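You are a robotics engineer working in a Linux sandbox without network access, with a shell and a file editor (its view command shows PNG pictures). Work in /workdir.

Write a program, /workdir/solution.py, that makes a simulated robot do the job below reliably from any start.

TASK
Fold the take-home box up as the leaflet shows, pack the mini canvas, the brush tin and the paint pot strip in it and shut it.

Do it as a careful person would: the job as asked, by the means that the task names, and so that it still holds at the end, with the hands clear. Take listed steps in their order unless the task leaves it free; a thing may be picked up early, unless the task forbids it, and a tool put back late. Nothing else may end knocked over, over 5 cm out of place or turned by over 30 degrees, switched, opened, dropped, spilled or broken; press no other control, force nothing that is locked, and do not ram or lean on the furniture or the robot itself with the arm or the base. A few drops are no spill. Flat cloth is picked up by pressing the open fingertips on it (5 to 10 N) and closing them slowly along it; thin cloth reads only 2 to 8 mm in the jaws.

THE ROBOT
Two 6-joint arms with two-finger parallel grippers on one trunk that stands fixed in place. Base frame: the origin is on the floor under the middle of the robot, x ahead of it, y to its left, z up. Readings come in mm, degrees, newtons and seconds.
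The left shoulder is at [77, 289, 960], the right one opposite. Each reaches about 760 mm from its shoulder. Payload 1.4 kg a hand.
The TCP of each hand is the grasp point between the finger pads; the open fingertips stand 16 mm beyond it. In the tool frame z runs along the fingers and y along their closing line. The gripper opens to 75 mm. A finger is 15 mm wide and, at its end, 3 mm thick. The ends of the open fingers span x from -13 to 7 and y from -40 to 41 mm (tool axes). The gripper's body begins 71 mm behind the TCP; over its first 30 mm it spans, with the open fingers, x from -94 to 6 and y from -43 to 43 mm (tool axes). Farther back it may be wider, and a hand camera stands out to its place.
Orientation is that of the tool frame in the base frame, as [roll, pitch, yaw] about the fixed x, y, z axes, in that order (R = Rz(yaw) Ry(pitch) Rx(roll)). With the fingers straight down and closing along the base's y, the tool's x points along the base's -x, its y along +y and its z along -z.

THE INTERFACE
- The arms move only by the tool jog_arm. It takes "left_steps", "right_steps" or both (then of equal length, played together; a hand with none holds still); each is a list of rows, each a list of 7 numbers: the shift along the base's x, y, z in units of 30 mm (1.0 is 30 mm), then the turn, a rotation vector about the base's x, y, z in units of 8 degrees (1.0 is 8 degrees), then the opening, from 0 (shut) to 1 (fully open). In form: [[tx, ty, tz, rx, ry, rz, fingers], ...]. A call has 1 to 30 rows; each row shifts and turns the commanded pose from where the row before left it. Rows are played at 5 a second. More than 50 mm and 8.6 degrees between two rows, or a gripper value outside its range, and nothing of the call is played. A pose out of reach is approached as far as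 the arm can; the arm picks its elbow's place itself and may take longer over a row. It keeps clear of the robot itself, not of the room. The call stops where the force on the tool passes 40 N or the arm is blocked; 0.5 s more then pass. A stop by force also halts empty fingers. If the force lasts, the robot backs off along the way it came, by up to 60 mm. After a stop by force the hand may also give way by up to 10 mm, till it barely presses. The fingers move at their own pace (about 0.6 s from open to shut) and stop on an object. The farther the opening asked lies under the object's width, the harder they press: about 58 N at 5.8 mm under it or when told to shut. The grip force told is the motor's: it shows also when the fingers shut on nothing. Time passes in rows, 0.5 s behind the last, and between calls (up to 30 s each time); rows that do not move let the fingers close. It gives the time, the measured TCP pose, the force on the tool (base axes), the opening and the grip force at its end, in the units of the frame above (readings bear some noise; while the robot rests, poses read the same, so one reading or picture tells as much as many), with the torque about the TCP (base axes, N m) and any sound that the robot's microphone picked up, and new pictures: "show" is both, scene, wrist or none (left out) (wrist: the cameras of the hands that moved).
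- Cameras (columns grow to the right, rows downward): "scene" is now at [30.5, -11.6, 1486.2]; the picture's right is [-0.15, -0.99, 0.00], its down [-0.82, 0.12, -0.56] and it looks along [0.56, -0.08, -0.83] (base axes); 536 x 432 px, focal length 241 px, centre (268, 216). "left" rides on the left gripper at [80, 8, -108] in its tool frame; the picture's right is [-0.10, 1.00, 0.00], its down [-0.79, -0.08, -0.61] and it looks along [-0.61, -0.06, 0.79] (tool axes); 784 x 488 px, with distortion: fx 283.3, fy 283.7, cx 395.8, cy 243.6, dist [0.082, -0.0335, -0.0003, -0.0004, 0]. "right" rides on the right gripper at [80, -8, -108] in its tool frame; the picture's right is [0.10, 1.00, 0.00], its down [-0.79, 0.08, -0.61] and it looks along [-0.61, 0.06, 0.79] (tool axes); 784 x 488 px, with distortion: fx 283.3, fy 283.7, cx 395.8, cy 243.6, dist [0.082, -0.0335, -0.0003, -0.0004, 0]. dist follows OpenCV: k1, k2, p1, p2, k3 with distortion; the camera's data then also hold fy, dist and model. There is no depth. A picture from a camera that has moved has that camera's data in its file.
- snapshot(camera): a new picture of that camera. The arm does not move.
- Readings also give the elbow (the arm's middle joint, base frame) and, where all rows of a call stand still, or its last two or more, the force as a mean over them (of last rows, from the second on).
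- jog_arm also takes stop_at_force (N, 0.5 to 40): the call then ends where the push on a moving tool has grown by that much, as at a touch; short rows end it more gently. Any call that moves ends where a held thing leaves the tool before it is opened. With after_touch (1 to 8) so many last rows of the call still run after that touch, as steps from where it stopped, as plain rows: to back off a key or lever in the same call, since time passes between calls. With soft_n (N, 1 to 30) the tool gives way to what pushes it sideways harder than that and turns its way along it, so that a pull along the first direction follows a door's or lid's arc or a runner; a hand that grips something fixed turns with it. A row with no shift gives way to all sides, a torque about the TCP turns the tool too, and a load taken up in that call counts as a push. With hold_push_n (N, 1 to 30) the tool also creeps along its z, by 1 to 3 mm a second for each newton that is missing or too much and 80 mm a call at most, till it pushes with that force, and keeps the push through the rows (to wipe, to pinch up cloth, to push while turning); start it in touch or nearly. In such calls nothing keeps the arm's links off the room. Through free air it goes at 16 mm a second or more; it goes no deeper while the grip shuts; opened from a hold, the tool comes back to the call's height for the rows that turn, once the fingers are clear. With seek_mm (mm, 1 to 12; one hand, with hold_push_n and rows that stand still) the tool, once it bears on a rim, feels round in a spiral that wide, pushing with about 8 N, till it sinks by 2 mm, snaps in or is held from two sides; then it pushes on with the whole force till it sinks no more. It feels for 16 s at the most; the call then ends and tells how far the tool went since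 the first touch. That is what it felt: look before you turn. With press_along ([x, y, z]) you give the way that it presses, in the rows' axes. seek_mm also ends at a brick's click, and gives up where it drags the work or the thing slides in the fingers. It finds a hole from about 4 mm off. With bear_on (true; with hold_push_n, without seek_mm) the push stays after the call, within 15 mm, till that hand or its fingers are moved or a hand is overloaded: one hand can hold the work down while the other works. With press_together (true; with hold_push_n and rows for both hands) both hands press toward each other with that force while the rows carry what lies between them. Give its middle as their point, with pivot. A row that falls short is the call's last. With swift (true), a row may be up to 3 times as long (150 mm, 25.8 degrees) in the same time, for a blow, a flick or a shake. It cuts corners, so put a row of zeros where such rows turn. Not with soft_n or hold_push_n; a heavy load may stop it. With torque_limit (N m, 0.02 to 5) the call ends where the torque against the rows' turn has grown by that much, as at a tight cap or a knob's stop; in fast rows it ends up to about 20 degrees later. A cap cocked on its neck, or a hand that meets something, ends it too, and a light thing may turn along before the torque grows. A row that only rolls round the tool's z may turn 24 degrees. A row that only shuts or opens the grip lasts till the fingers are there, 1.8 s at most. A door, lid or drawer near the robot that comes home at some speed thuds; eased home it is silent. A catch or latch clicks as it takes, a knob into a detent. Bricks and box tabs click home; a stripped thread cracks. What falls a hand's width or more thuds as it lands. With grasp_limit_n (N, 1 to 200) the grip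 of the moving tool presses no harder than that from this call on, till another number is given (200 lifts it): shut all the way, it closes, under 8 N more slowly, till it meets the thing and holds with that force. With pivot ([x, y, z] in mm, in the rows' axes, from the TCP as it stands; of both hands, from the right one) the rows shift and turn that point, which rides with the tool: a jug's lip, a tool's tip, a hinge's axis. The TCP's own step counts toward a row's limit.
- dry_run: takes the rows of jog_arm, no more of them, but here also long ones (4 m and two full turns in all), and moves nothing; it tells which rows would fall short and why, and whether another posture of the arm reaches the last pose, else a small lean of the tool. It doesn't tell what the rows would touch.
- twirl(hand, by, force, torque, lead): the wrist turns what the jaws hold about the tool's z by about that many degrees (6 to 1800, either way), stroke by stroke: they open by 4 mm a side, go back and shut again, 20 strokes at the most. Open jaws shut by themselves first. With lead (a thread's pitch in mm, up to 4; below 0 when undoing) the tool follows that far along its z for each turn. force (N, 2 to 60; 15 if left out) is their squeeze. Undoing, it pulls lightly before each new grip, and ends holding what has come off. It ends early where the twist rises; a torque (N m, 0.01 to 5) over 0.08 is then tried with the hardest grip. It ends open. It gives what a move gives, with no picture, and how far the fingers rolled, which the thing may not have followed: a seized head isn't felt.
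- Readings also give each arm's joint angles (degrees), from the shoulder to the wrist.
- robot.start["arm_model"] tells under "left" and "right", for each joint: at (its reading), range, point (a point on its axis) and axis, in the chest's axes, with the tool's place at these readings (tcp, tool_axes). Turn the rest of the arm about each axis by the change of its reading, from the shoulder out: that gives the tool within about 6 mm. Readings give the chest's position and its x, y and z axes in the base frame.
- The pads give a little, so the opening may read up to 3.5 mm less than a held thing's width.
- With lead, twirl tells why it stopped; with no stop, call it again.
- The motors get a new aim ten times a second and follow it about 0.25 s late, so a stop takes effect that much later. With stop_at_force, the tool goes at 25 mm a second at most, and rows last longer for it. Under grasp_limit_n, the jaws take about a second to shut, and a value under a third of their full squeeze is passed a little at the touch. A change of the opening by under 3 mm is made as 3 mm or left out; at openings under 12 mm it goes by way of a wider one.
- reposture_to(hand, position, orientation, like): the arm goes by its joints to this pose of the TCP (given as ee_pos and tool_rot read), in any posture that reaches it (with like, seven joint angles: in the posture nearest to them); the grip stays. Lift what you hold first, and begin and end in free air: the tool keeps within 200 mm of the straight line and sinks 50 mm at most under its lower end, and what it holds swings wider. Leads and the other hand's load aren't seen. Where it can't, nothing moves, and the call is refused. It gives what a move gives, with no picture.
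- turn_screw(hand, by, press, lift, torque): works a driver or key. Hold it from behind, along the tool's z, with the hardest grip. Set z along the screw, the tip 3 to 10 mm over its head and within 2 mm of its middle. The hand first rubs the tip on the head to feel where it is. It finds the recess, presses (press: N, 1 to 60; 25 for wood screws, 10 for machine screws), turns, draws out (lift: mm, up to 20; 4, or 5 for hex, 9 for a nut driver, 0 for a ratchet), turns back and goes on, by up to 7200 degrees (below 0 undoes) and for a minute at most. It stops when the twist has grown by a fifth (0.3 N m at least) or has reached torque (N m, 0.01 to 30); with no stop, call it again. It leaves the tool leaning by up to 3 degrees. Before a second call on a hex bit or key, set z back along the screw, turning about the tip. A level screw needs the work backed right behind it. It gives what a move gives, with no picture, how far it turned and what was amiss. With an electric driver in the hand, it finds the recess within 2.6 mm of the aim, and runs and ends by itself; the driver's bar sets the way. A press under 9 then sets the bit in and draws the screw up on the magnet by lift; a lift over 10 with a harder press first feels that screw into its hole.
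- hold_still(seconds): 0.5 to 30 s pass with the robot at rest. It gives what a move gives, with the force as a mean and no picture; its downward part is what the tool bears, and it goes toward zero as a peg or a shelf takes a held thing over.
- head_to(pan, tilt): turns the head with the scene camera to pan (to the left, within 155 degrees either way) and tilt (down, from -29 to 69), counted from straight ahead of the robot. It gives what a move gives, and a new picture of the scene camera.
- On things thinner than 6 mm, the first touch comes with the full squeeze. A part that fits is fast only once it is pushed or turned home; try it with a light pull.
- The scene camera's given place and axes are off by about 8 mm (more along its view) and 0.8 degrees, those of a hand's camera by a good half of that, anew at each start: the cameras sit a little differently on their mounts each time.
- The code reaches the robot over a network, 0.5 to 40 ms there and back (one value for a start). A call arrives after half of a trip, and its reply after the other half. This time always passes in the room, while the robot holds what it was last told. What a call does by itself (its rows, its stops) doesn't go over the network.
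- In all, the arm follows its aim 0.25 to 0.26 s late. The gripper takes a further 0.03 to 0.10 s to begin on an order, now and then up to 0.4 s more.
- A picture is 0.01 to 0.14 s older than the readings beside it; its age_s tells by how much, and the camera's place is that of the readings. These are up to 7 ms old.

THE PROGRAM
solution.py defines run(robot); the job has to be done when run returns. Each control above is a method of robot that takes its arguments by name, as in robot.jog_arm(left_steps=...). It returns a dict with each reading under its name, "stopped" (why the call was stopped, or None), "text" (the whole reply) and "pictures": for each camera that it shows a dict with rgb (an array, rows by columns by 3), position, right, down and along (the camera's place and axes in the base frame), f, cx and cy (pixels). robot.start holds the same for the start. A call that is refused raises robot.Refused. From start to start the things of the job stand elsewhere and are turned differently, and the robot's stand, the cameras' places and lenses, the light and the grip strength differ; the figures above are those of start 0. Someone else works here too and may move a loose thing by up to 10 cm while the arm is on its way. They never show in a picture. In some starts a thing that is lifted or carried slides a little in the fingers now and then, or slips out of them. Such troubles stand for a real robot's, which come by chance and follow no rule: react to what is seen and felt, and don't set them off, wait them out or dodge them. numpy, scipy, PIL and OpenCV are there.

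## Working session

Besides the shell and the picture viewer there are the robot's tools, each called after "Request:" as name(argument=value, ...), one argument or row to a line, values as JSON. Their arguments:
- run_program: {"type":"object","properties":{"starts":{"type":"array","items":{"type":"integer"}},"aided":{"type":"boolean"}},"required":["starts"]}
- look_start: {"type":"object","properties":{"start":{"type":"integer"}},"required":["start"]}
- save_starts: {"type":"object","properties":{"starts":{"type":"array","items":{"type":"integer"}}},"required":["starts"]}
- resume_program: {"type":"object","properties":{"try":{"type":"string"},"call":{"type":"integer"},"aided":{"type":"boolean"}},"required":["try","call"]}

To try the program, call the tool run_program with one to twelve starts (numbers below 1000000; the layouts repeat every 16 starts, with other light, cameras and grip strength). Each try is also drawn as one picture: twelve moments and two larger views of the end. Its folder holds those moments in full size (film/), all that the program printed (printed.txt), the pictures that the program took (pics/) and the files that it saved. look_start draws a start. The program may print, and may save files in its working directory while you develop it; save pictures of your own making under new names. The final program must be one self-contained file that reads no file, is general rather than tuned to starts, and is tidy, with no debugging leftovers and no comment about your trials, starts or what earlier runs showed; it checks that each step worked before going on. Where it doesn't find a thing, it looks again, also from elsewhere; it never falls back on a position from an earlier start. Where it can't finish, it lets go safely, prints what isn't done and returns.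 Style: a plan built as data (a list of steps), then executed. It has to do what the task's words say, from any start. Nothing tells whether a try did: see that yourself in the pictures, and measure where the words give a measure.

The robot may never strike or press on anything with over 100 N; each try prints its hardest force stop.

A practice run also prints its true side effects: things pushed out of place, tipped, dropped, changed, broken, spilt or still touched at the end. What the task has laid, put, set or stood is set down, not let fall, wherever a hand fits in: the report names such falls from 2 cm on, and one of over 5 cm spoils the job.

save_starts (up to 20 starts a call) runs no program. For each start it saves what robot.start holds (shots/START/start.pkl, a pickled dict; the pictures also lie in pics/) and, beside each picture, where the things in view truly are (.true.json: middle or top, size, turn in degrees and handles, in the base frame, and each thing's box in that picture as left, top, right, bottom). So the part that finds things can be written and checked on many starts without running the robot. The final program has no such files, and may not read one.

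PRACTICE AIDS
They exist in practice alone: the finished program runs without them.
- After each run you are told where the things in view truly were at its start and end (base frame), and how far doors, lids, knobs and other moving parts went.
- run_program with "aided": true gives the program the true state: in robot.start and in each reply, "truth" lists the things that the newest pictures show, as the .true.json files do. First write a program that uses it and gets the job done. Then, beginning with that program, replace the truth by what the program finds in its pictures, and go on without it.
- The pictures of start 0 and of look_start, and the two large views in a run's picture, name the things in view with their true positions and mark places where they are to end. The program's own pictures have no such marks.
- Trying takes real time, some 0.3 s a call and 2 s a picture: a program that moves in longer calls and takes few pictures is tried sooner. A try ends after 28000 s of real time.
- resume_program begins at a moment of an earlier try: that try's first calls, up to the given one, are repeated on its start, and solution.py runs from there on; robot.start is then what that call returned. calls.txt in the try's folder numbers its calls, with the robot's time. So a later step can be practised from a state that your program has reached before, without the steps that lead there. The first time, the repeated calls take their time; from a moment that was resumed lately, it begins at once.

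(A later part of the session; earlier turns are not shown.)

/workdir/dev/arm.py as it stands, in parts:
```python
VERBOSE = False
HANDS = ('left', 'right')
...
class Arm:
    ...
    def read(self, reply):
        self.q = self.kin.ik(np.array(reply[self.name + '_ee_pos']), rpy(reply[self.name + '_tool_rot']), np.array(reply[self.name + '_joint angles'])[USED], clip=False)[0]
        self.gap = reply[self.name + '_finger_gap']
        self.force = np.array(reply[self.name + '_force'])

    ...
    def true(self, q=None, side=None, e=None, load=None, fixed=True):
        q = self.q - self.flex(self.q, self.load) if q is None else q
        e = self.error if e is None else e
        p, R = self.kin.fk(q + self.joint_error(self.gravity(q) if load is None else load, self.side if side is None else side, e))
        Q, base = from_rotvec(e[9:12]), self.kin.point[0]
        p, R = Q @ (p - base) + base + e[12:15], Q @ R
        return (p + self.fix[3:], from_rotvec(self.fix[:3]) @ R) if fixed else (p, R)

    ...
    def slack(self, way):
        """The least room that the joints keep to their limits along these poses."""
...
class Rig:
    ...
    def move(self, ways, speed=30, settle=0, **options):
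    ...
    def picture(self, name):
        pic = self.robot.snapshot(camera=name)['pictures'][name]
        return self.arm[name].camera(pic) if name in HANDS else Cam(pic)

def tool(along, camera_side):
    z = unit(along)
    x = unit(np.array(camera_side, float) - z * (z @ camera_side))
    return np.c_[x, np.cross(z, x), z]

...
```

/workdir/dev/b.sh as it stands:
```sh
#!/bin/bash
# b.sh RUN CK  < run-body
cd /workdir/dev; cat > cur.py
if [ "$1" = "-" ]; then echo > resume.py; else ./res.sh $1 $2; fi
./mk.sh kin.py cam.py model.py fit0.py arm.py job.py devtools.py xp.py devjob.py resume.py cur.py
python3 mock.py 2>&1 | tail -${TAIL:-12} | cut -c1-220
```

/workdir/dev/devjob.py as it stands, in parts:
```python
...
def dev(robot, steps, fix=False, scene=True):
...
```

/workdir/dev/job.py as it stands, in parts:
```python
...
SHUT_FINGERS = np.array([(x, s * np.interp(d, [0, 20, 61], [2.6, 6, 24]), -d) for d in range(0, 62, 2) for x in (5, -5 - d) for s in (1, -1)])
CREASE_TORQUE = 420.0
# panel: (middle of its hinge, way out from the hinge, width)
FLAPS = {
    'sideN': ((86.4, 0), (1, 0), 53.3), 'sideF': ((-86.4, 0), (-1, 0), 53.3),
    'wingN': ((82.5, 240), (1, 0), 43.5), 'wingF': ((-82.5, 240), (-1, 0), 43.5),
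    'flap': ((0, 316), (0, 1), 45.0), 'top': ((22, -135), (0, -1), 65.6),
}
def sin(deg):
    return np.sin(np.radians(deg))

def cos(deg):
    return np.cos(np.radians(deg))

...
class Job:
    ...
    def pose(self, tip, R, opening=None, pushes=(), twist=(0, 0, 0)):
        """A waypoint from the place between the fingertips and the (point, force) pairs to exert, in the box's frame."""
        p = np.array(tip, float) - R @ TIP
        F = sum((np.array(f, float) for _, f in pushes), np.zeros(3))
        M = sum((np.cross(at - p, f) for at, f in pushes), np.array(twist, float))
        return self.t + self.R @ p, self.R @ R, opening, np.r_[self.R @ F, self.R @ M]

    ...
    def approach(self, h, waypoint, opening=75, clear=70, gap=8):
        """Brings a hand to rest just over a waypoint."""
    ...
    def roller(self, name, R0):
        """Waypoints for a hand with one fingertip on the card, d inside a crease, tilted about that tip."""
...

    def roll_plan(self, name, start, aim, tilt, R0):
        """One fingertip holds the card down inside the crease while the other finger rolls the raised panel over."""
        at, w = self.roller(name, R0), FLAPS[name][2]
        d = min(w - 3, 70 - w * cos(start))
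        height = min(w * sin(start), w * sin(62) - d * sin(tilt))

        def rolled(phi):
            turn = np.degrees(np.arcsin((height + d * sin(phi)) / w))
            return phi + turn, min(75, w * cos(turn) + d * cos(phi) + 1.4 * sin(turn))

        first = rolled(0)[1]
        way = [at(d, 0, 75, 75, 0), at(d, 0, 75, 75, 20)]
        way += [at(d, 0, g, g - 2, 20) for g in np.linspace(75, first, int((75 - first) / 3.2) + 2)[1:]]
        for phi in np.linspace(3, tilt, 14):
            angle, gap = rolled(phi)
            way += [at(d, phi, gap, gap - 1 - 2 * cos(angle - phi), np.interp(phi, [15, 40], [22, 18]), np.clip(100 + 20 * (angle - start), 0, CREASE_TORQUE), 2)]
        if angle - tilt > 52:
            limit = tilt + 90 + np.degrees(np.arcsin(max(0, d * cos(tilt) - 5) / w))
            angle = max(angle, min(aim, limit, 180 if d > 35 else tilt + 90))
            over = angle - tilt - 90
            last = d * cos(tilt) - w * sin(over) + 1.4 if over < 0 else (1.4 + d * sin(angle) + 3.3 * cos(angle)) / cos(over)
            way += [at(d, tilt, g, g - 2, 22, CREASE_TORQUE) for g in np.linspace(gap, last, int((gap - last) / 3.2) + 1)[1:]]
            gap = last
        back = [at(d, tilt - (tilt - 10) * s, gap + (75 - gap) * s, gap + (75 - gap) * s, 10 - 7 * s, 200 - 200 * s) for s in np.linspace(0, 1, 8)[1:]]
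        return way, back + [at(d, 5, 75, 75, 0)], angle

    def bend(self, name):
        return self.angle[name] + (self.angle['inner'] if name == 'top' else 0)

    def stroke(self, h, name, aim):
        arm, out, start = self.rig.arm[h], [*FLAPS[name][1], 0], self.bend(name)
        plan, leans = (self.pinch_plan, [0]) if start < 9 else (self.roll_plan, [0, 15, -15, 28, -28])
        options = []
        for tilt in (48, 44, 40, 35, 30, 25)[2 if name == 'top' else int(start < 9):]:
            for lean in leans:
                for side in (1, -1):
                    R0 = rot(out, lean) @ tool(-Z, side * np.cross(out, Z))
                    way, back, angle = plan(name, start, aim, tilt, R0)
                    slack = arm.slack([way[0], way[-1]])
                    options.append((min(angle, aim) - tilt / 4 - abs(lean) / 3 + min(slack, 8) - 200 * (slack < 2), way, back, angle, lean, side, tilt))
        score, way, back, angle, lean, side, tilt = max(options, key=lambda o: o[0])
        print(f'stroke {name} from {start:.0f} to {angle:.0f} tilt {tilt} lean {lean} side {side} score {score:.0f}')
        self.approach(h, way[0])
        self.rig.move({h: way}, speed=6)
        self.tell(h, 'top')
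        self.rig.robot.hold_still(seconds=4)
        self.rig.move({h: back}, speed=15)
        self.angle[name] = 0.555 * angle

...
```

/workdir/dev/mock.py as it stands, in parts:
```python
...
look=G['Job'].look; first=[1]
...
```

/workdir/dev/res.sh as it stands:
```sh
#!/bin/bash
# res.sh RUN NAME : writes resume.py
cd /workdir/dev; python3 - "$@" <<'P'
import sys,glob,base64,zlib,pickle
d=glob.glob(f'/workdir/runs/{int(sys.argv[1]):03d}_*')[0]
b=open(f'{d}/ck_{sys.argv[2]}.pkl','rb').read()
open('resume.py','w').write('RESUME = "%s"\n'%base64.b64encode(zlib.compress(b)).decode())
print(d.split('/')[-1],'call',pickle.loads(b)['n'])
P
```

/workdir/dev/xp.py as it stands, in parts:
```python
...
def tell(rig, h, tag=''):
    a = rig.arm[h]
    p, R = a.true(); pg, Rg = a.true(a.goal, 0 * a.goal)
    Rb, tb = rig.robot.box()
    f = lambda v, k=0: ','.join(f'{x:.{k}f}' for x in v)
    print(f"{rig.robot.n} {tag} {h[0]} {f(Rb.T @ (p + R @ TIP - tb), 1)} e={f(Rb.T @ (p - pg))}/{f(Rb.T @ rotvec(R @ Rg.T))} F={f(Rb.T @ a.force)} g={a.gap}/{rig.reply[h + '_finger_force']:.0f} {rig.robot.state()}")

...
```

```bash
cd /workdir/dev; TAIL=30 ./b.sh 55 f <<'E'
def palm(self, h):
    self.look()
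    def at(z, a, g, F=0, y=-88):
        R = tool([sin(a), 0, -cos(a)], X)
        tip = np.array([45, y, z])
        return self.pose(tip, R, g, [(tip + R @ [-82, 0, -76], -F * Z)])
    for hh in HANDS: print(hh, [round(self.rig.arm[hh].slack([at(8, a, 10)])) for a in (0, 10, 17, 24)])
    self.approach(h, at(60, 5, 30), 30, clear=80, gap=0)
    self.rig.move({h: [at(8, 5, 30)]}, speed=8, settle=1)
    self.rig.picture(h); self.tell(h, 'low')
    self.rig.move({h: [at(8, 5, 0)] * 10}, grasp_limit_n=9)
    self.rig.picture(h); self.tell(h, 'shut')
    for a, F in ((12, 0), (16, 4), (19, 10), (22, 16), (22, 22), (22, 28)):
        self.rig.move({h: [at(8, a, 0, F)] * 5}, speed=8)
        self.rig.picture(h); self.tell(h, f'a{a} F{F}')
    for g in (14, 20, 30):
        self.rig.move({h: [at(8, a, g, F)] * 5}, speed=8)
        self.rig.picture(h); self.tell(h, f'g{g}')
    self.rig.move({h: [at(8, a, g, 0), at(40, 10, 30)]}, speed=8)
    self.rig.picture(h); self.tell(h, 'off')
STEPS=[(palm,'right'),('park','right'),('ck','f')]
def run(robot): dev(robot, STEPS)
E
```

```text
055_start3 call 326
left [12, 17, -90, -90]
right [12, 19, 24, 18]
  near: (<function palm at 0x7f8dd33d34c0>, 'right') [('r body inner', 0), ('r body top', 0), ('r fing fearF', 0), ('r fing front', 0)]

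mock ok: sim 34s cpu 0.4s
```

Request:
resume_program(
  try="055_start3",
  call=326,
  aided=true,
)

```text
start 3: the program ran to its end; ended at 663 s after 30 calls; force stops 0; side effects: none; picture: runs/060_start3/film.png
truly, at the start (base frame, mm): take-home box middle [417.0, -124.0, 731.0], turned 177.0 degrees; mini canvas middle [399.0, 162.0, 738.0], turned -160.0 degrees; take-home box inside top [417.0, -126.0, 733.0], turned 177.0 degrees; brush tin middle [417.0, 246.0, 738.0], turned 3.0 degrees; paint pot strip middle [281.0, 88.0, 739.0], turned -134.0 degrees; take-home box inner wall middle [427.0, 54.0, 731.0], turned to -0.0 degrees (shut 90.0, open 0.0); take-home box right side middle [304.0, -118.0, 731.0], turned to 0.0 degrees (shut 90.0, open 0.0); take-home box wall top middle [425.0, 24.0, 731.0], turned to -0.0 degrees (shut 90.0, open 0.0); take-home box right front ear middle [311.0, 0.0, 731.0], turned to -0.0 degrees (shut 90.0, open 0.0); take-home box front wall middle [423.0, -6.0, 731.0], turned to -0.0 degrees (shut 90.0, open 0.0); take-home box right back ear middle [298.0, -235.0, 731.0], turned to 0.0 degrees (shut 90.0, open 0.0); take-home box back wall middle [411.0, -242.0, 731.0], turned to -0.0 degrees (shut 90.0, open 0.0); take-home box left front ear middle [536.0, -12.0, 731.0], turned to -0.0 degrees (shut 90.0, open 0.0); take-home box left side middle [530.0, -130.0, 731.0], turned to 0.0 degrees (shut 90.0, open 0.0); box leaflet middle [657.0, 44.0, 863.0], turned -90.0 degrees; take-home box right lid wing middle [302.0, -353.0, 731.0], turned to 0.0 degrees (shut 90.0, open 0.0)
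truly, at the end (base frame, mm): take-home box middle [383.0, -170.0, 731.0], turned -177.0 degrees; mini canvas middle [415.0, 93.0, 738.0], turned -152.0 degrees; take-home box inside top [383.0, -171.0, 733.0], turned -177.0 degrees; brush tin middle [417.0, 246.0, 738.0], turned 3.0 degrees; paint pot strip middle [281.0, 88.0, 739.0], turned -134.0 degrees; take-home box right back ear middle [329.0, -263.0, 758.0], turned to 85.7 degrees (shut 90.0, open 0.0); take-home box right side middle [296.0, -174.0, 758.0], turned to 89.5 degrees (shut 90.0, open 0.0); take-home box right lid wing middle [291.0, -409.0, 732.0], turned to 0.1 degrees (shut 90.0, open 0.0); take-home box back wall middle [388.0, -288.0, 732.0], turned to 0.0 degrees (shut 90.0, open 0.0); take-home box left back ear middle [445.0, -259.0, 758.0], turned to 81.4 degrees (shut 90.0, open 0.0); take-home box lid middle [393.0, -401.0, 732.0], turned to -0.0 degrees (shut 90.0, open 0.0); take-home box right front ear middle [321.0, -84.0, 758.0], turned to 89.6 degrees (shut 90.0, open 0.0); take-home box wall top middle [379.0, -81.0, 784.0], turned to 92.6 degrees (shut 90.0, open 0.0); take-home box left side middle [469.0, -166.0, 758.0], turned to 89.5 degrees (shut 90.0, open 0.0); take-home box inner wall middle [379.0, -85.0, 758.0], turned to 86.6 degrees (shut 90.0, open 0.0); take-home box front wall middle [378.0, -78.0, 758.0], turned to 89.5 degrees (shut 90.0, open 0.0)
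truly, parts that move: take-home box inner wall turns from 90 (shut) to 0 (open) degrees: -0 at the start, -0 to 109.1 on the way, 86.6 at the end; take-home box right side turns from 90 (shut) to 0 (open) degrees: 0 at the start, 0 to 89.5 on the way, 89.5 at the end; take-home box wall top turns from 90 (shut) to 0 (open) degrees: -0 at the start, -0 to 92.6 on the way, 92.6 at the end; take-home box right front ear turns from 90 (shut) to 0 (open) degrees: -0 at the start, -0 to 89.9 on the way, 89.6 at the end; take-home box front wall turns from 90 (shut) to 0 (open) degrees: -0 at the start, -0 to 90.1 on the way, 89.5 at the end; take-home box right back ear turns from 90 (shut) to 0 (open) degrees: 0 at the start, 0 to 85.9 on the way, 85.7 at the end; take-home box back wall turns from 90 (shut) to 0 (open) degrees: -0 at the start, -2.3 to 0.4 on the way, 0 at the end; take-home box left front ear turns from 90 (shut) to 0 (open) degrees: -0 at the start, -0 to -0 on the way, -0 at the end
left [12, 17, -90, -90]
right [12, 19, 24, 18]
332 low r 45.8,-88.2,8.8 e=0,-1,1/0,0,0 F=-0,1,2 g=30.1/0 sideN=88 sideF=88 fearN=90 fearF=90 bearN=86 bearF=82 front=90 top=70 inner=106 box=382,-171,731,-179,0
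334 shut r 46.5,-87.3,8.1 e=1,0,0/0,0,0 F=0,-0,4 g=11.0/6 inner=108
336 a12 F0 r 46.9,-88.9,9.3 e=5,1,1/1,-0,0 F=2,2,1 g=9.2/13 box=380,-173,732,-178,0
338 a16 F4 r 47.3,-89.8,9.1 e=5,0,1/0,-1,0 F=4,0,6 g=9.1/10 top=72
340 a19 F10 r 47.3,-89.7,15.0 e=4,0,7/1,-0,0 F=4,1,14 g=9.1/11 top=74 inner=106 box=381,-173,737,-178,3
   ! 341  ['heard: click, click']
342 a22 F16 r 45.6,-90.5,19.5 e=3,-1,12/1,0,0 F=4,1,22 g=9.1/11 top=81 inner=100 box=381,-173,741,-178,5
344 a22 F22 r 48.2,-89.3,17.8 e=4,1,10/2,-0,0 F=4,1,28 g=9.1/11 top=82 inner=98
346 a22 F28 r 50.2,-87.9,15.5 e=6,2,7/2,-1,0 F=3,0,32 g=9.2/11 top=88 inner=92
348 g14 r 56.1,-85.7,18.5 e=11,4,10/2,-3,-0 F=4,0,33 g=14.1/0 top=90 inner=89 box=382,-173,732,-178,0
350 g20 r 56.1,-84.8,18.7 e=11,5,10/2,-3,0 F=4,1,33 g=19.9/0 back=-2 box=382,-173,734,-178,2
352 g30 r 56.2,-82.4,18.9 e=11,6,10/2,-3,-0 F=4,2,32 g=29.6/0 sideN=90 sideF=90 top=92 inner=87 lid=-2 box=382,-172,739,-178,5
354 off r 43.4,-88.1,42.4 e=-0,0,2/-0,-0,-1 F=-3,-0,-0 g=29.9/0 back=0 lid=-0 box=383,-170,731,-177,0
CKPT f 356
sideN=90 sideF=90 fearN=90 fearF=90 bearN=86 bearF=81 front=90 top=93 inner=87 box=383,-170,731,-177,0
```

```bash
cd /workdir/dev; TAIL=30 ./b.sh 60 f <<'E'
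def unlimit(self):
    self.rig.move({'right': [self.rig.arm['right'].true(self.rig.arm['right'].goal, np.zeros(6))]}, grasp_limit_n=200)
STEPS=[(unlimit,),('crease','right','wingF',92),('crease','right','wingN',92),('crease','right','flap',92),('park','right'),('ck','f')]
def run(robot): dev(robot, STEPS)
E
```

```text
060_start3 call 356
stroke wingF from 0 to 44 tilt 44 lean 0 side 1 score 41
stroke wingF from 24 to 138 tilt 48 lean 0 side 1 score 134
stroke wingF from 77 to 165 tilt 35 lean 0 side 1 score 165
stroke wingN from 0 to 44 tilt 44 lean 0 side -1 score 41
stroke wingN from 24 to 130 tilt 40 lean 0 side -1 score 128
stroke wingN from 72 to 165 tilt 35 lean 0 side 1 score 165
stroke flap from 0 to 44 tilt 44 lean 0 side 1 score 41
stroke flap from 24 to 138 tilt 48 lean 0 side 1 score 134
stroke flap from 77 to 166 tilt 35 lean 0 side 1 score 165
  near: ('crease', 'right', 'flap') [('r body wingF', 0)]

mock ok: sim 177s cpu 4.2s
```

```bash
cd /workdir/dev; sed -i "s/'wingN': ((82.5, 240), (1, 0), 43.5), 'wingF': ((-82.5, 240), (-1, 0), 43.5)/'wingN': ((82.5, 215), (1, 0), 43.5), 'wingF': ((-82.5, 215), (-1, 0), 43.5)/" job.py; TAIL=30 ./b.sh 60 f <<'E'
def unlimit(self):
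    self.rig.move({'right': [self.rig.arm['right'].true(self.rig.arm['right'].goal, np.zeros(6))]}, grasp_limit_n=200)
STEPS=[(unlimit,),('crease','right','flap',92),('ck','a'),('crease','right','wingF',92),('crease','right','wingN',92),('park','right'),('ck','f')]
def run(robot): dev(robot, STEPS)
E
```

```text
060_start3 call 356
stroke flap from 0 to 44 tilt 44 lean 0 side 1 score 41
stroke flap from 24 to 138 tilt 48 lean 0 side 1 score 134
stroke flap from 77 to 166 tilt 35 lean 0 side 1 score 165
stroke wingF from 0 to 44 tilt 44 lean 0 side 1 score 41
stroke wingF from 24 to 138 tilt 48 lean 0 side 1 score 134
stroke wingF from 77 to 165 tilt 35 lean 0 side 1 score 165
stroke wingN from 0 to 44 tilt 44 lean 0 side -1 score 41
stroke wingN from 24 to 130 tilt 40 lean 0 side -1 score 128
stroke wingN from 72 to 165 tilt 35 lean 0 side 1 score 165
  near: ('crease', 'right', 'wingN') [('r body flap', 10)]

mock ok: sim 177s cpu 4.2s
```

Request:
resume_program(
  try="060_start3",
  call=356,
  aided=true,
)

```text
start 3: the program ran to its end; ended at 902 s after 85 calls; force stops 1, the hardest at 40 N; side effects: none; picture: runs/061_start3/film.png
truly, at the start (base frame, mm): take-home box middle [417.0, -124.0, 731.0], turned 177.0 degrees; mini canvas middle [399.0, 162.0, 738.0], turned -160.0 degrees; take-home box inside top [417.0, -126.0, 733.0], turned 177.0 degrees; brush tin middle [417.0, 246.0, 738.0], turned 3.0 degrees; paint pot strip middle [281.0, 88.0, 739.0], turned -134.0 degrees; take-home box inner wall middle [427.0, 54.0, 731.0], turned to -0.0 degrees (shut 90.0, open 0.0); take-home box right side middle [304.0, -118.0, 731.0], turned to 0.0 degrees (shut 90.0, open 0.0); take-home box wall top middle [425.0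, 24.0, 731.0], turned to -0.0 degrees (shut 90.0, open 0.0); take-home box right front ear middle [311.0, 0.0, 731.0], turned to -0.0 degrees (shut 90.0, open 0.0); take-home box front wall middle [423.0, -6.0, 731.0], turned to -0.0 degrees (shut 90.0, open 0.0); take-home box right back ear middle [298.0, -235.0, 731.0], turned to 0.0 degrees (shut 90.0, open 0.0); take-home box back wall middle [411.0, -242.0, 731.0], turned to -0.0 degrees (shut 90.0, open 0.0); take-home box left front ear middle [536.0, -12.0, 731.0], turned to -0.0 degrees (shut 90.0, open 0.0); take-home box left side middle [530.0, -130.0, 731.0], turned to 0.0 degrees (shut 90.0, open 0.0); box leaflet middle [657.0, 44.0, 863.0], turned -90.0 degrees; take-home box right lid wing middle [302.0, -353.0, 731.0], turned to 0.0 degrees (shut 90.0, open 0.0)
truly, at the end (base frame, mm): take-home box middle [319.0, -161.0, 731.0], turned 174.0 degrees; mini canvas middle [415.0, 93.0, 738.0], turned -152.0 degrees; take-home box inside top [319.0, -163.0, 733.0], turned 174.0 degrees; brush tin middle [417.0, 246.0, 738.0], turned 3.0 degrees; paint pot strip middle [281.0, 88.0, 739.0], turned -134.0 degrees; take-home box right back ear middle [252.0, -245.0, 758.0], turned to 85.2 degrees (shut 90.0, open 0.0); take-home box back wall middle [306.0, -278.0, 731.0], turned to -0.0 degrees (shut 90.0, open 0.0); take-home box left back ear middle [367.0, -259.0, 758.0], turned to 81.0 degrees (shut 90.0, open 0.0); take-home box lid middle [294.0, -391.0, 731.0], turned to 0.0 degrees (shut 90.0, open 0.0); take-home box right lid wing middle [192.0, -383.0, 732.0], turned to 0.7 degrees (shut 90.0, open 0.0); take-home box left lid wing middle [375.0, -403.0, 752.0], turned to 89.5 degrees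 (shut 90.0, open 0.0); take-home box right side middle [233.0, -151.0, 758.0], turned to 89.4 degrees (shut 90.0, open 0.0); take-home box lid flap middle [285.0, -475.0, 753.0], turned to 94.5 degrees (shut 90.0, open 0.0); take-home box left side middle [405.0, -170.0, 758.0], turned to 89.4 degrees (shut 90.0, open 0.0); take-home box wall top middle [329.0, -73.0, 784.0], turned to 92.3 degrees (shut 90.0, open 0.0); take-home box inner wall middle [328.0, -77.0, 758.0], turned to 86.9 degrees (shut 90.0, open 0.0)
truly, parts that move: take-home box inner wall turns from 90 (shut) to 0 (open) degrees: -0 at the start, -0 to 109.1 on the way, 86.9 at the end; take-home box right side turns from 90 (shut) to 0 (open) degrees: 0 at the start, 0 to 89.5 on the way, 89.4 at the end; take-home box wall top turns from 90 (shut) to 0 (open) degrees: -0 at the start, -0 to 92.6 on the way, 92.3 at the end; take-home box right front ear turns from 90 (shut) to 0 (open) degrees: -0 at the start, -0 to -0 on the way, -0 at the end; take-home box front wall turns from 90 (shut) to 0 (open) degrees: -0 at the start, -0 to 90.1 on the way, 89.5 at the end; take-home box right back ear turns from 90 (shut) to 0 (open) degrees: 0 at the start, 0 to 85.8 on the way, 85.2 at the end; take-home box back wall turns from 90 (shut) to 0 (open) degrees: -0 at the start, -2.3 to -0 on the way, -0 at the end; take-home box left front ear turns from 90 (shut) to 0 (open) degrees: -0 at the start, -0 to -0 on the way, -0 at the end
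e=0,0,0/0,0,0 F=-2,1,-0 g=75.0/0 flap=94 wingF=90
   ! 418 stopped in row 19 (right hand): the arm was blocked (arm near the robot's body); the comma []
stroke wingN from 1 to 44 tilt 44 lean 0 side -1 score -180
   ! 420  ["right hand out of reach, approached as far as the arm can: row 2 (row 2: the arm would meet the robot's body; short by 4.0 mm and 5.0 degrees)"]
   ! 421  ["right hand out of reach, approached as far as the arm can: row 1 (row 1: the arm would meet the robot's body; short by 3.0 mm and 5.0 degrees)"]
421 top r 99.6,217.8,15.9 e=0,0,0/0,0,0 F=-2,-0,-1 g=74.6/0 box=325,-161,732,176,0
   ! 423 stopped in row 15 (right hand): the arm was blocked (arm near the robot's body); the comma []
stroke wingN from 1 to 44 tilt 44 lean 0 side -1 score -181
   ! 425  ["right hand out of reach, approached as far as the arm can: row 2 (row 2: the arm would meet the robot's body; short by 4.0 mm and 5.0 degrees)"]
   ! 426  ["right hand out of reach, approached as far as the arm can: row 1 (row 1: the arm would meet the robot's body; short by 3.0 mm and 4.0 degrees)"]
426 top r 97.2,216.5,16.2 e=0,0,0/0,0,0 F=-2,0,-1 g=75.0/0 
   ! 428 stopped in row 13 (right hand): the arm was blocked (hand on something outside); the comma []
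stroke wingN from 1 to 44 tilt 44 lean 0 side -1 score -181
   ! 430  ["right hand out of reach, approached as far as the arm can: row 2 (row 2: the arm would meet the robot's body; short by 4.0 mm and 4.0 degrees)"]
   ! 431  ["right hand out of reach, approached as far as the arm can: row 2 (row 2: the arm would meet the robot's body; short by 3.0 mm and 3.0 degrees)"]
431 top r 92.3,217.2,15.5 e=0,0,0/0,0,0 F=-2,-1,-0 g=75.0/0 box=323,-161,732,175,0
   ! 433 stopped in row 14 (right hand): the arm was blocked (arm near the robot's body); the comma []
stroke wingN from 1 to 44 tilt 44 lean 0 side -1 score -183
   ! 435  ["right hand out of reach, approached as far as the arm can: row 2 (row 2: the arm would meet the robot's body; short by 7.0 mm and 5.0 degrees)"]
   ! 436  ["right hand out of reach, approached as far as the arm can: row 1 (row 1: the arm would meet the robot's body; short by 2.0 mm and 4.0 degrees)"]
436 top r 89.6,217.8,16.7 e=0,0,0/0,0,0 F=-2,-1,-1 g=75.0/0 box=321,-161,732,174,0
   ! 438 stopped in row 13 (right hand): the arm was blocked (hand on something outside); the comma []
CKPT f 441
sideN=89 sideF=89 fearN=90 fearF=90 bearN=85 bearF=81 front=90 top=92 inner=87 flap=94 wingF=90 box=319,-161,731,174,0
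```

```bash
cd /workdir; head -32 runs/061_start3/printed.txt | cut -c1-200
```

```text
stroke flap from 0 to 44 tilt 44 lean 0 side 1 score 41
363 top r 2.2,332.5,21.5 e=1,1,1/1,0,-0 F=0,2,20 g=41.2/18 sideN=90 sideF=90 fearN=90 fearF=90 bearN=86 bearF=81 front=90 top=93 inner=87 flap=47 box=382,-170,732,-177,0
stroke flap from 23 to 138 tilt 48 lean 0 side 1 score 134
   ! 369 stopped in row 12 (right hand): the force on the tool passed its limit at 40 N (the readin []
370 top r -0.0,304.0,14.1 e=-0,0,1/0,-0,0 F=-2,-0,1 g=19.0/0 flap=129 box=380,-165,732,-177,0
stroke flap from 74 to 166 tilt 35 lean 0 side 1 score 165
376 top r 0.0,281.3,8.6 e=-1,3,1/1,0,-0 F=1,-0,26 g=9.5/0 flap=168 box=381,-162,732,-177,0
CKPT a 378
stroke wingF from 0 to 44 tilt 44 lean 0 side 1 score 41
384 top r -97.5,210.8,19.6 e=6,-4,-0/0,-1,-1 F=3,-3,19 g=40.0/13 flap=98 wingF=47 box=376,-161,732,-177,0
stroke wingF from 22 to 138 tilt 48 lean 0 side 1 score 134
   ! 389 stopped in row 30 (right hand): the arm was blocked (hand on something outside); the comma []
390 top r -95.8,212.3,19.1 e=-0,0,0/0,-0,-0 F=-1,0,0 g=44.8/0 wingF=27 box=368,-160,732,-179,0
stroke wingF from 27 to 138 tilt 48 lean 0 side 1 score 134
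396 top r -82.1,213.5,29.0 e=-6,-1,16/0,4,1 F=4,-4,21 g=20.4/18 wingF=92 box=345,-164,732,-177,0
stroke wingF from 50 to 165 tilt 35 lean 0 side 1 score 165
   ! 401 stopped in row 30 (right hand): the arm was blocked (hand on something outside); the comma []
402 top r -86.8,210.8,11.5 e=-0,-0,0/-0,-0,0 F=-1,-0,1 g=22.6/2 wingF=98 box=332,-159,732,178,0
stroke wingF from 56 to 165 tilt 35 lean 0 side -1 score 165
410 top r -51.8,215.3,6.6 e=2,-0,-1/2,4,1 F=-0,-6,24 g=11.2/21 wingF=155 box=327,-159,732,177,0
stroke wingN from 1 to 44 tilt 44 lean 0 side -1 score -177
   ! 414  ["right hand out of reach, approached as far as the arm can: row 24 (row 24: the arm would meet the robot's body; short by 3.0 mm and 7.0 degrees)"]
   ! 415  ["right hand out of reach, approached as far as the arm can: row 1 (row 1: the arm would meet the robot's body; short by 20.0 mm and 7.0 degrees)"]
   ! 416  ["right hand out of reach, approached as far as the arm can: row 1 (row 1: the arm would meet the robot's body; short by 10.0 mm and 3.0 degrees)"]
416 top r 95.3,221.5,74.9 e=0,0,0/0,0,0 F=-2,1,-0 g=75.0/0 flap=94 wingF=90
   ! 418 stopped in row 19 (right hand): the arm was blocked (arm near the robot's body); the comma []
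stroke wingN from 1 to 44 tilt 44 lean 0 side -1 score -180
   ! 420  ["right hand out of reach, approached as far as the arm can: row 2 (row 2: the arm would meet the robot's body; short by 4.0 mm and 5.0 degrees)"]
   ! 421  ["right hand out of reach, approached as far as the arm can: row 1 (row 1: the arm would meet the robot's body; short by 3.0 mm and 5.0 degrees)"]
421 top r 99.6,217.8,15.9 e=0,0,0/0,0,0 F=-2,-0,-1 g=74.6/0 box=325,-161,732,176,0
   ! 423 stopped in row 15 (right hand): the arm was blocked (arm near the robot's body); the comma []
stroke wingN from 1 to 44 tilt 44 lean 0 side -1 score -181
```

```bash
cd /workdir/dev; python3 - <<'E'
s=open('job.py').read()
a=s.index('    def roll_plan'); b=s.index('    def bend(self')
new='''    def roll_plan(self, name, start, aim, tilt, R0):
        """One fingertip holds the card down inside the crease while the other finger rolls the raised panel over."""
        at, w = self.roller(name, R0), FLAPS[name][2]
        d = min(w - 5, 70 - w * cos(start))
        height = min(w * sin(start), w * sin(62) - d * sin(tilt))

        def rolled(phi):
            turn = np.degrees(np.arcsin((height + d * sin(phi)) / w))
            return phi + turn, min(75, w * cos(turn) + d * cos(phi) + 1.4 * sin(turn))

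        first = rolled(0)[1]
        way = [at(d, 0, 75, 75, 0), at(d, 0, 75, 75, PRESS)]
        way += [at(d, 0, g, g - 3, PRESS) for g in np.linspace(75, first, int((75 - first) / 3.2) + 2)[1:]]
        for phi in np.linspace(3, tilt, 14):
            angle, gap = rolled(phi)
            way += [at(d, phi, gap, gap - 4, PRESS, np.clip(60 + 12 * (angle - start), 0, ROLL_TORQUE))]
        if angle - tilt > 45:
            angle = max(angle, min(aim, tilt + 90 + np.degrees(np.arcsin(max(0, d * cos(tilt) - 4) / w))))
            over = angle - tilt - 90
            last = d * cos(tilt) - w * sin(over) + 1.4 if over < 0 else (1.4 + d * sin(angle) + 3.3 * cos(angle)) / cos(over)
            way += [at(d, tilt, g, g - 3, PRESS, ROLL_TORQUE) for g in np.linspace(gap, last, int((gap - last) / 3.2) + 1)[1:]]
            gap = last
        back = [at(d, tilt - (tilt - 10) * s, gap + (75 - gap) * s, gap + (75 - gap) * s, 10 - 7 * s, 200 - 200 * s) for s in np.linspace(0, 1, 8)[1:]]
        return way, back + [at(d, 5, 75, 75, 0)], angle

'''
s=s[:a]+new+s[b:]
s=s.replace("CREASE_TORQUE = 420.0","PRESS, ROLL_TORQUE, PINCH, SQUEEZE = 19.0, 300.0, 18, 12")
s=s.replace("""        self.rig.move({h: way}, speed=6)
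        self.tell(h, 'top')
        self.rig.robot.hold_still(seconds=4)
        self.rig.move({h: back}, speed=15)""","""        step = 4 if VERBOSE else 99
        for i in range(0, len(way), step):
            self.rig.move({h: way[i:i + step]}, speed=6, grasp_limit_n=PINCH if start < 9 else SQUEEZE)
            self.rig.picture(h); self.tell(h, 'top')
        self.rig.robot.hold_still(seconds=4)
        self.rig.move({h: back}, speed=15, grasp_limit_n=200)
        self.rig.picture(h)""")
open('job.py','w').write(s)
E
TAIL=30 ./b.sh 61 a <<'E'
STEPS=[(verbose,True),('crease','right','wingF',92),('crease','right','wingN',92),('park','right'),('ck','f')]
def run(robot): dev(robot, STEPS)
E
```

```text
061_start3 call 378
stroke wingF from 0 to 44 tilt 44 lean 0 side 1 score 41
stroke wingF from 24 to 160 tilt 48 lean 0 side 1 score 156
  near: ('crease', 'right', 'wingF') [('r cam flap', 11)]
stroke wingN from 0 to 44 tilt 44 lean 0 side -1 score 41
stroke wingN from 24 to 156 tilt 40 lean 0 side -1 score 154
stroke wingN from 87 to 164 tilt 35 lean 0 side 1 score 164
  near: ('crease', 'right', 'wingN') [('r body flap', 10)]

mock ok: sim 138s cpu 2.3s
```

Request:
resume_program(
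  try="061_start3",
  call=378,
  aided=true,
)

```text
start 3: the program ran to its end; ended at 1022 s after 206 calls; force stops 1, the hardest at 40 N; side effects: none; picture: runs/062_start3/film.png
truly, at the start (base frame, mm): take-home box middle [417.0, -124.0, 731.0], turned 177.0 degrees; mini canvas middle [399.0, 162.0, 738.0], turned -160.0 degrees; take-home box inside top [417.0, -126.0, 733.0], turned 177.0 degrees; brush tin middle [417.0, 246.0, 738.0], turned 3.0 degrees; paint pot strip middle [281.0, 88.0, 739.0], turned -134.0 degrees; take-home box inner wall middle [427.0, 54.0, 731.0], turned to -0.0 degrees (shut 90.0, open 0.0); take-home box right side middle [304.0, -118.0, 731.0], turned to 0.0 degrees (shut 90.0, open 0.0); take-home box wall top middle [425.0, 24.0, 731.0], turned to -0.0 degrees (shut 90.0, open 0.0); take-home box right front ear middle [311.0, 0.0, 731.0], turned to -0.0 degrees (shut 90.0, open 0.0); take-home box front wall middle [423.0, -6.0, 731.0], turned to -0.0 degrees (shut 90.0, open 0.0); take-home box right back ear middle [298.0, -235.0, 731.0], turned to 0.0 degrees (shut 90.0, open 0.0); take-home box back wall middle [411.0, -242.0, 731.0], turned to -0.0 degrees (shut 90.0, open 0.0); take-home box left front ear middle [536.0, -12.0, 731.0], turned to -0.0 degrees (shut 90.0, open 0.0); take-home box left side middle [530.0, -130.0, 731.0], turned to 0.0 degrees (shut 90.0, open 0.0); box leaflet middle [657.0, 44.0, 863.0], turned -90.0 degrees; take-home box right lid wing middle [302.0, -353.0, 731.0], turned to 0.0 degrees (shut 90.0, open 0.0)
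truly, at the end (base frame, mm): take-home box middle [386.0, -147.0, 731.0], turned -171.0 degrees; mini canvas middle [415.0, 93.0, 738.0], turned -152.0 degrees; take-home box inside top [387.0, -149.0, 733.0], turned -171.0 degrees; brush tin middle [417.0, 246.0, 738.0], turned 3.0 degrees; paint pot strip middle [281.0, 88.0, 739.0], turned -134.0 degrees; take-home box right back ear middle [343.0, -246.0, 758.0], turned to 85.1 degrees (shut 90.0, open 0.0); take-home box right lid wing middle [326.0, -394.0, 746.0], turned to 44.2 degrees (shut 90.0, open 0.0); take-home box right side middle [301.0, -160.0, 758.0], turned to 89.4 degrees (shut 90.0, open 0.0); take-home box back wall middle [404.0, -264.0, 731.0], turned to 0.0 degrees (shut 90.0, open 0.0); take-home box lid middle [421.0, -376.0, 731.0], turned to -0.0 degrees (shut 90.0, open 0.0); take-home box left back ear middle [457.0, -230.0, 758.0], turned to 80.9 degrees (shut 90.0, open 0.0); take-home box lid flap middle [434.0, -461.0, 754.0], turned to 91.2 degrees (shut 90.0, open 0.0); take-home box wall top middle [373.0, -60.0, 784.0], turned to 92.1 degrees (shut 90.0, open 0.0); take-home box inner wall middle [374.0, -64.0, 758.0], turned to 87.2 degrees (shut 90.0, open 0.0); take-home box left side middle [472.0, -134.0, 758.0], turned to 89.4 degrees (shut 90.0, open 0.0); take-home box front wall middle [373.0, -57.0, 758.0], turned to 89.5 degrees (shut 90.0, open 0.0)
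truly, parts that move: take-home box inner wall turns from 90 (shut) to 0 (open) degrees: -0 at the start, -0 to 87.2 on the way, 87.2 at the end; take-home box right side turns from 90 (shut) to 0 (open) degrees: 0 at the start, 0 to 89.5 on the way, 89.4 at the end; take-home box wall top turns from 90 (shut) to 0 (open) degrees: -0 at the start, -0 to 92.6 on the way, 92.1 at the end; take-home box right front ear turns from 90 (shut) to 0 (open) degrees: -0 at the start, -0 to -0 on the way, -0 at the end; take-home box front wall turns from 90 (shut) to 0 (open) degrees: -0 at the start, -0 to 89.5 on the way, 89.5 at the end; take-home box right back ear turns from 90 (shut) to 0 (open) degrees: 0 at the start, 0 to 85.7 on the way, 85.1 at the end; take-home box back wall turns from 90 (shut) to 0 (open) degrees: -0 at the start, -0.3 to -0 on the way, 0 at the end; take-home box left front ear turns from 90 (shut) to 0 (open) degrees: -0 at the start, -0 to -0 on the way, -0 at the end
gN=46
506 top r 83.9,214.9,16.3 e=3,0,-0/-0,-1,0 F=1,-0,23 g=55.6/0 wingN=66
508 top r 85.4,214.6,19.7 e=11,-0,-0/-0,-3,-0 F=2,1,20 g=44.5/4 wingN=78
510 top r 90.8,215.1,20.7 e=20,-1,2/-0,-6,-0 F=3,-0,18 g=38.5/8 wingN=75 box=369,-161,732,-180,0
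512 top r 90.1,215.2,21.0 e=23,-1,7/-0,-7,-0 F=4,1,20 g=38.4/7 wingN=76
514 top r 89.6,215.2,21.3 e=27,-1,11/-0,-9,-0 F=4,1,21 g=38.4/8 wingN=78
stroke wingN from 43 to 165 tilt 40 lean 0 side 1 score 163
523 top r 86.5,216.6,2.1 e=5,2,-3/-1,3,-0 F=4,1,25 g=71.4/0 wingN=43 box=373,-159,732,-179,0
525 top r 85.4,216.8,10.0 e=5,2,-3/-1,2,-0 F=2,1,26 g=71.1/0 
527 top r 79.9,217.3,15.4 e=6,2,-3/-0,2,-0 F=1,1,26 g=62.0/0 wingN=60
529 top r 78.1,217.4,18.9 e=12,2,-2/-0,0,0 F=0,1,24 g=50.9/3 flap=93 wingN=77
531 top r 93.9,216.3,18.1 e=27,1,-0/-0,-4,1 F=2,0,21 g=38.8/9 flap=91 wingN=67 box=375,-158,732,-178,0
533 top r 93.6,216.0,18.3 e=32,1,4/-1,-5,1 F=3,2,23 g=38.9/10 
535 top r 93.1,215.9,18.6 e=36,1,9/-1,-6,1 F=5,1,25 g=38.9/10 wingN=70
537 top r 92.9,215.7,18.8 e=37,0,10/-1,-7,1 F=5,2,23 g=38.9/10 
stroke wingN from 44 to 164 tilt 35 lean 0 side 1 score 164
544 top r 87.4,212.1,2.7 e=5,-3,-2/-1,2,0 F=4,1,25 g=71.4/0 wingN=44 box=379,-154,732,-176,0
546 top r 86.5,212.0,9.3 e=6,-3,-2/-1,2,0 F=3,0,26 g=71.1/0 
548 top r 82.1,212.6,14.6 e=6,-2,-2/-1,1,1 F=1,1,24 g=64.0/0 wingN=55
550 top r 81.2,212.9,18.2 e=12,-2,-1/0,-0,1 F=1,0,24 g=53.9/4 wingN=70
552 top r 94.3,212.6,17.0 e=26,-2,-0/-0,-4,1 F=3,1,22 g=41.1/4 wingN=63
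554 top r 96.0,212.1,17.0 e=31,-3,3/-0,-5,1 F=2,2,22 g=39.1/14 box=381,-153,732,-175,0
556 top r 95.5,212.0,17.3 e=36,-3,7/-1,-6,1 F=4,2,23 g=39.1/14 
558 top r 95.2,212.1,16.9 e=38,-3,8/-1,-7,1 F=4,1,25 g=39.1/15 wingN=64
stroke wingN from 44 to 164 tilt 35 lean 0 side 1 score 164
565 top r 89.8,213.0,2.9 e=7,-2,-2/-1,2,-0 F=4,1,26 g=71.4/0 wingN=44 box=383,-150,732,-173,0
567 top r 88.9,213.6,9.7 e=7,-2,-2/-0,1,0 F=3,1,26 g=71.1/0 
569 top r 83.9,212.9,14.6 e=7,-1,-2/-0,1,0 F=2,1,25 g=63.8/0 wingN=52
571 top r 83.5,213.0,18.3 e=13,-1,-1/-0,-1,1 F=1,1,23 g=53.7/3 wingN=65
573 top r 96.7,213.2,16.9 e=26,-2,-0/-0,-4,2 F=2,1,23 g=41.0/5 wingN=58 box=385,-149,732,-172,0
575 top r 96.8,213.0,17.0 e=31,-2,3/-0,-5,1 F=4,-0,24 g=40.1/11 
577 top r 96.6,212.8,17.4 e=36,-3,7/-0,-6,1 F=6,1,24 g=40.1/10 wingN=60
579 top r 96.3,212.7,17.5 e=38,-3,9/-0,-7,2 F=6,0,24 g=40.1/10 
CKPT f 584
sideN=89 sideF=89 fearN=90 fearF=90 bearN=85 bearF=81 front=90 top=92 inner=87 flap=91 wingN=44 wingF=19 box=386,-147,731,-171,0
```

```bash
cd /workdir; head -62 runs/062_start3/printed.txt | cut -c1-130
```

```text
stroke wingF from 0 to 44 tilt 44 lean 0 side 1 score 41
385 top r -104.9,210.8,2.4 e=-1,-4,1/-0,-0,-0 F=2,-0,11 g=67.5/1 sideN=90 sideF=90 fearN=90 fearF=90 bearN=85 bearF=81 front=90 to
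387 top r -99.6,212.3,2.6 e=-1,-4,1/-0,-0,-0 F=0,-0,8 g=53.3/4 
389 top r -98.6,212.7,1.9 e=0,-3,-0/-0,-1,-0 F=-3,-0,23 g=48.7/15 wingF=1
391 top r -98.1,212.5,6.2 e=1,-4,0/0,-1,-0 F=-6,0,15 g=48.1/14 wingF=12
393 top r -95.9,212.2,12.4 e=3,-4,-1/0,-1,-0 F=-3,0,10 g=38.4/0 wingF=3
395 top r -91.4,212.2,17.6 e=3,-4,-2/0,-1,-0 F=2,-1,15 g=38.3/0 
stroke wingF from 3 to 44 tilt 44 lean 0 side 1 score 41
402 top r -100.6,213.8,2.5 e=-1,-1,1/0,-0,-0 F=2,-2,9 g=65.6/2 box=383,-162,732,-176,0
404 top r -100.8,213.0,2.6 e=-1,-1,1/0,-0,-0 F=1,-2,9 g=51.7/3 wingF=4
406 top r -100.0,213.8,1.7 e=0,-1,-0/0,-1,-1 F=-3,-1,22 g=47.8/18 
408 top r -103.1,213.8,6.6 e=-2,-1,0/1,0,-1 F=-5,-1,14 g=41.5/20 wingF=12
410 top r -98.7,213.1,12.5 e=1,-1,-1/0,-0,-1 F=-5,-0,11 g=41.3/20 wingF=29
412 top r -94.0,213.5,18.8 e=1,-1,-1/0,-1,-1 F=-0,-0,13 g=39.8/12 wingF=47
stroke wingF from 23 to 160 tilt 48 lean 0 side 1 score 156
419 top r -89.5,212.5,3.9 e=-2,-3,1/0,-0,0 F=-1,-0,18 g=69.5/8 wingF=24
421 top r -86.8,213.2,11.5 e=-2,-2,0/0,-0,-0 F=-2,-1,17 g=62.9/2 wingF=46
423 top r -82.7,213.0,16.1 e=-2,-3,-1/0,0,-0 F=-2,0,15 g=57.0/0 wingF=56 box=380,-162,732,-176,0
   ! 424 stopped in row 8 (right hand): the arm was blocked (hand on something outside); the comman []
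426 top r -96.9,210.6,19.8 e=-1,0,1/-0,0,0 F=-0,-0,1 g=45.4/0 wingF=27 box=369,-159,732,-178,0
   ! 427 stopped in row 8 (right hand): the arm was blocked (hand on something outside); the comman []
429 top r -91.5,209.6,17.4 e=0,-0,-0/0,-0,0 F=-1,-0,1 g=31.2/0 
431 top r -82.0,209.8,11.8 e=3,-7,-1/-1,0,1 F=-1,-2,14 g=19.2/0 
   ! 432 stopped in row 5 (right hand): the arm was blocked (hand on something outside); the comman []
434 top r -80.1,209.4,7.5 e=-0,0,0/-0,0,-0 F=1,-1,2 g=6.2/0 
stroke wingF from 27 to 161 tilt 48 lean 0 side 1 score 157
441 top r -84.0,215.5,5.3 e=5,1,1/0,-1,-0 F=-1,-0,18 g=73.5/8 wingF=32 box=369,-161,732,-179,0
443 top r -80.7,216.2,12.8 e=4,2,-0/1,-1,-0 F=-1,-1,20 g=63.4/2 wingF=58
445 top r -74.2,215.2,16.4 e=5,1,-2/1,-1,-0 F=-1,-1,17 g=54.5/0 wingF=76
   ! 446 stopped in row 8 (right hand): the arm was blocked (hand on something outside); the comman []
448 top r -93.6,215.1,20.2 e=-0,-0,0/0,0,-0 F=-1,1,1 g=42.0/0 wingF=39 box=358,-154,732,178,0
450 top r -87.5,214.3,15.9 e=4,-2,-1/0,0,1 F=1,-1,15 g=30.0/0 
452 top r -84.0,214.6,11.5 e=3,-2,-0/0,0,1 F=0,-1,16 g=17.7/0 
   ! 453 stopped in row 3 (right hand): the arm was blocked (hand on something outside); the comman []
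455 top r -81.8,214.6,7.8 e=-0,0,0/0,0,-0 F=0,-1,2 g=5.6/0 
stroke wingF from 37 to 165 tilt 48 lean 0 side -1 score 161
464 top r -72.0,214.1,5.3 e=9,-0,0/0,1,-0 F=-0,-0,20 g=71.7/0 wingF=10 box=361,-159,732,179,0
466 top r -68.5,213.8,13.9 e=9,-1,-0/0,1,0 F=1,-0,20 g=68.1/0 wingF=18
468 top r -60.8,212.8,19.5 e=9,-0,-1/1,2,1 F=1,-1,20 g=56.8/0 
470 top r -47.8,209.9,17.4 e=12,-3,-5/-1,2,1 F=7,1,27 g=43.4/0 flap=96
472 top r -44.3,210.6,17.1 e=10,-2,-1/0,3,1 F=4,-1,25 g=30.9/0 
474 top r -39.1,211.5,11.1 e=9,-1,-2/0,3,1 F=5,1,24 g=17.0/0 box=363,-160,732,179,0
476 top r -36.3,212.6,7.5 e=8,-0,-1/1,3,1 F=2,-1,21 g=4.5/0 
stroke wingN from 1 to 44 tilt 44 lean 0 side -1 score 38
485 top r 102.1,215.6,1.3 e=-2,2,-0/0,0,-0 F=0,-2,17 g=67.4/5 box=366,-162,732,180,0
487 top r 99.2,217.2,1.8 e=-1,1,-0/0,0,-0 F=1,1,11 g=54.0/7 wingN=2
489 top r 100.8,217.1,1.5 e=0,1,-0/0,-0,-0 F=5,1,22 g=50.9/15 
491 top r 100.4,216.7,6.5 e=-1,1,0/0,-0,-0 F=9,-1,28 g=50.3/15 wingN=14
493 top r 98.7,216.9,14.3 e=-1,1,1/0,-0,-0 F=3,0,24 g=44.8/6 wingN=33
495 top r 95.5,216.8,19.9 e=0,1,-0/1,-1,-0 F=1,-1,22 g=41.3/19 wingN=49
stroke wingN from 24 to 158 tilt 44 lean 0 side -1 score 155
502 top r 94.8,214.8,1.5 e=5,0,-1/-0,-2,0 F=3,-1,29 g=67.9/0 wingN=25
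504 top r 88.3,215.1,10.6 e=1,0,-0/-0,-1,0 F=1,-1,26 g=63.5/2 wingN=46
506 top r 83.9,214.9,16.3 e=3,0,-0/-0,-1,0 F=1,-0,23 g=55.6/0 wingN=66
508 top r 85.4,214.6,19.7 e=11,-0,-0/-0,-3,-0 F=2,1,20 g=44.5/4 wingN=78
510 top r 90.8,215.1,20.7 e=20,-1,2/-0,-6,-0 F=3,-0,18 g=38.5/8 wingN=75 box=369,-161,732,-180,0
512 top r 90.1,215.2,21.0 e=23,-1,7/-0,-7,-0 F=4,1,20 g=38.4/7 wingN=76
514 top r 89.6,215.2,21.3 e=27,-1,11/-0,-9,-0 F=4,1,21 g=38.4/8 wingN=78
stroke wingN from 43 to 165 tilt 40 lean 0 side 1 score 163
523 top r 86.5,216.6,2.1 e=5,2,-3/-1,3,-0 F=4,1,25 g=71.4/0 wingN=43 box=373,-159,732,-179,0
525 top r 85.4,216.8,10.0 e=5,2,-3/-1,2,-0 F=2,1,26 g=71.1/0 
527 top r 79.9,217.3,15.4 e=6,2,-3/-0,2,-0 F=1,1,26 g=62.0/0 wingN=60
```

```bash
cd /workdir/dev; python3 - <<'E'
s=open('job.py').read()
s=s.replace("PRESS, ROLL_TORQUE, PINCH, SQUEEZE = 19.0, 300.0, 18, 12","PRESS, ROLL_TORQUE, PINCH, SQUEEZE = 18.0, 250.0, 200, 7")
s=s.replace("np.clip(60 + 12 * (angle - start), 0, ROLL_TORQUE))]","np.clip(60 + 15 * (angle - start), 0, ROLL_TORQUE))]")
s=s.replace("step = 4 if VERBOSE else 99","step = 4 if VERBOSE and start >= 9 else 99")
open('job.py','w').write(s)
E
TAIL=30 ./b.sh 61 a <<'E'
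STEPS=[(verbose,True),('crease','right','wingF',20),('crease','right','wingN',20),('ck','b'),('stroke','right','wingN',165),('look',),('stroke','right','wingF',165),('park','right'),('ck','f')]
def run(robot): dev(robot, STEPS)
E
```

```text
061_start3 call 378
stroke wingF from 0 to 35 tilt 35 lean 0 side 1 score 34
stroke wingN from 0 to 35 tilt 35 lean 0 side 1 score 34
stroke wingN from 19 to 155 tilt 40 lean 0 side -1 score 153
stroke wingF from 19 to 159 tilt 48 lean 0 side 1 score 155
  near: ('stroke', 'right', 'wingF') [('r cam flap', 10)]

mock ok: sim 113s cpu 1.8s
```

```bash
cd /workdir/dev; TAIL=30 ./b.sh 61 a <<'E'
def first(self, name):
    for _ in range(3):
        self.look()
        if self.angle[name] > 12: return
        self.stroke('right', name, 165)
STEPS=[(verbose,True),(first,'wingF'),(first,'wingN'),('ck','b'),('stroke','right','wingN',165),('look',),('stroke','right','wingF',165),('park','right'),('ck','f')]
def run(robot): dev(robot, STEPS)
E
```

```text
061_start3 call 378
stroke wingF from 0 to 44 tilt 44 lean 0 side 1 score 41
stroke wingN from 0 to 44 tilt 44 lean 0 side -1 score 41
stroke wingN from 24 to 156 tilt 40 lean 0 side -1 score 154
stroke wingF from 24 to 160 tilt 48 lean 0 side 1 score 156
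  near: ('stroke', 'right', 'wingF') [('r cam flap', 11)]

mock ok: sim 101s cpu 1.7s
```

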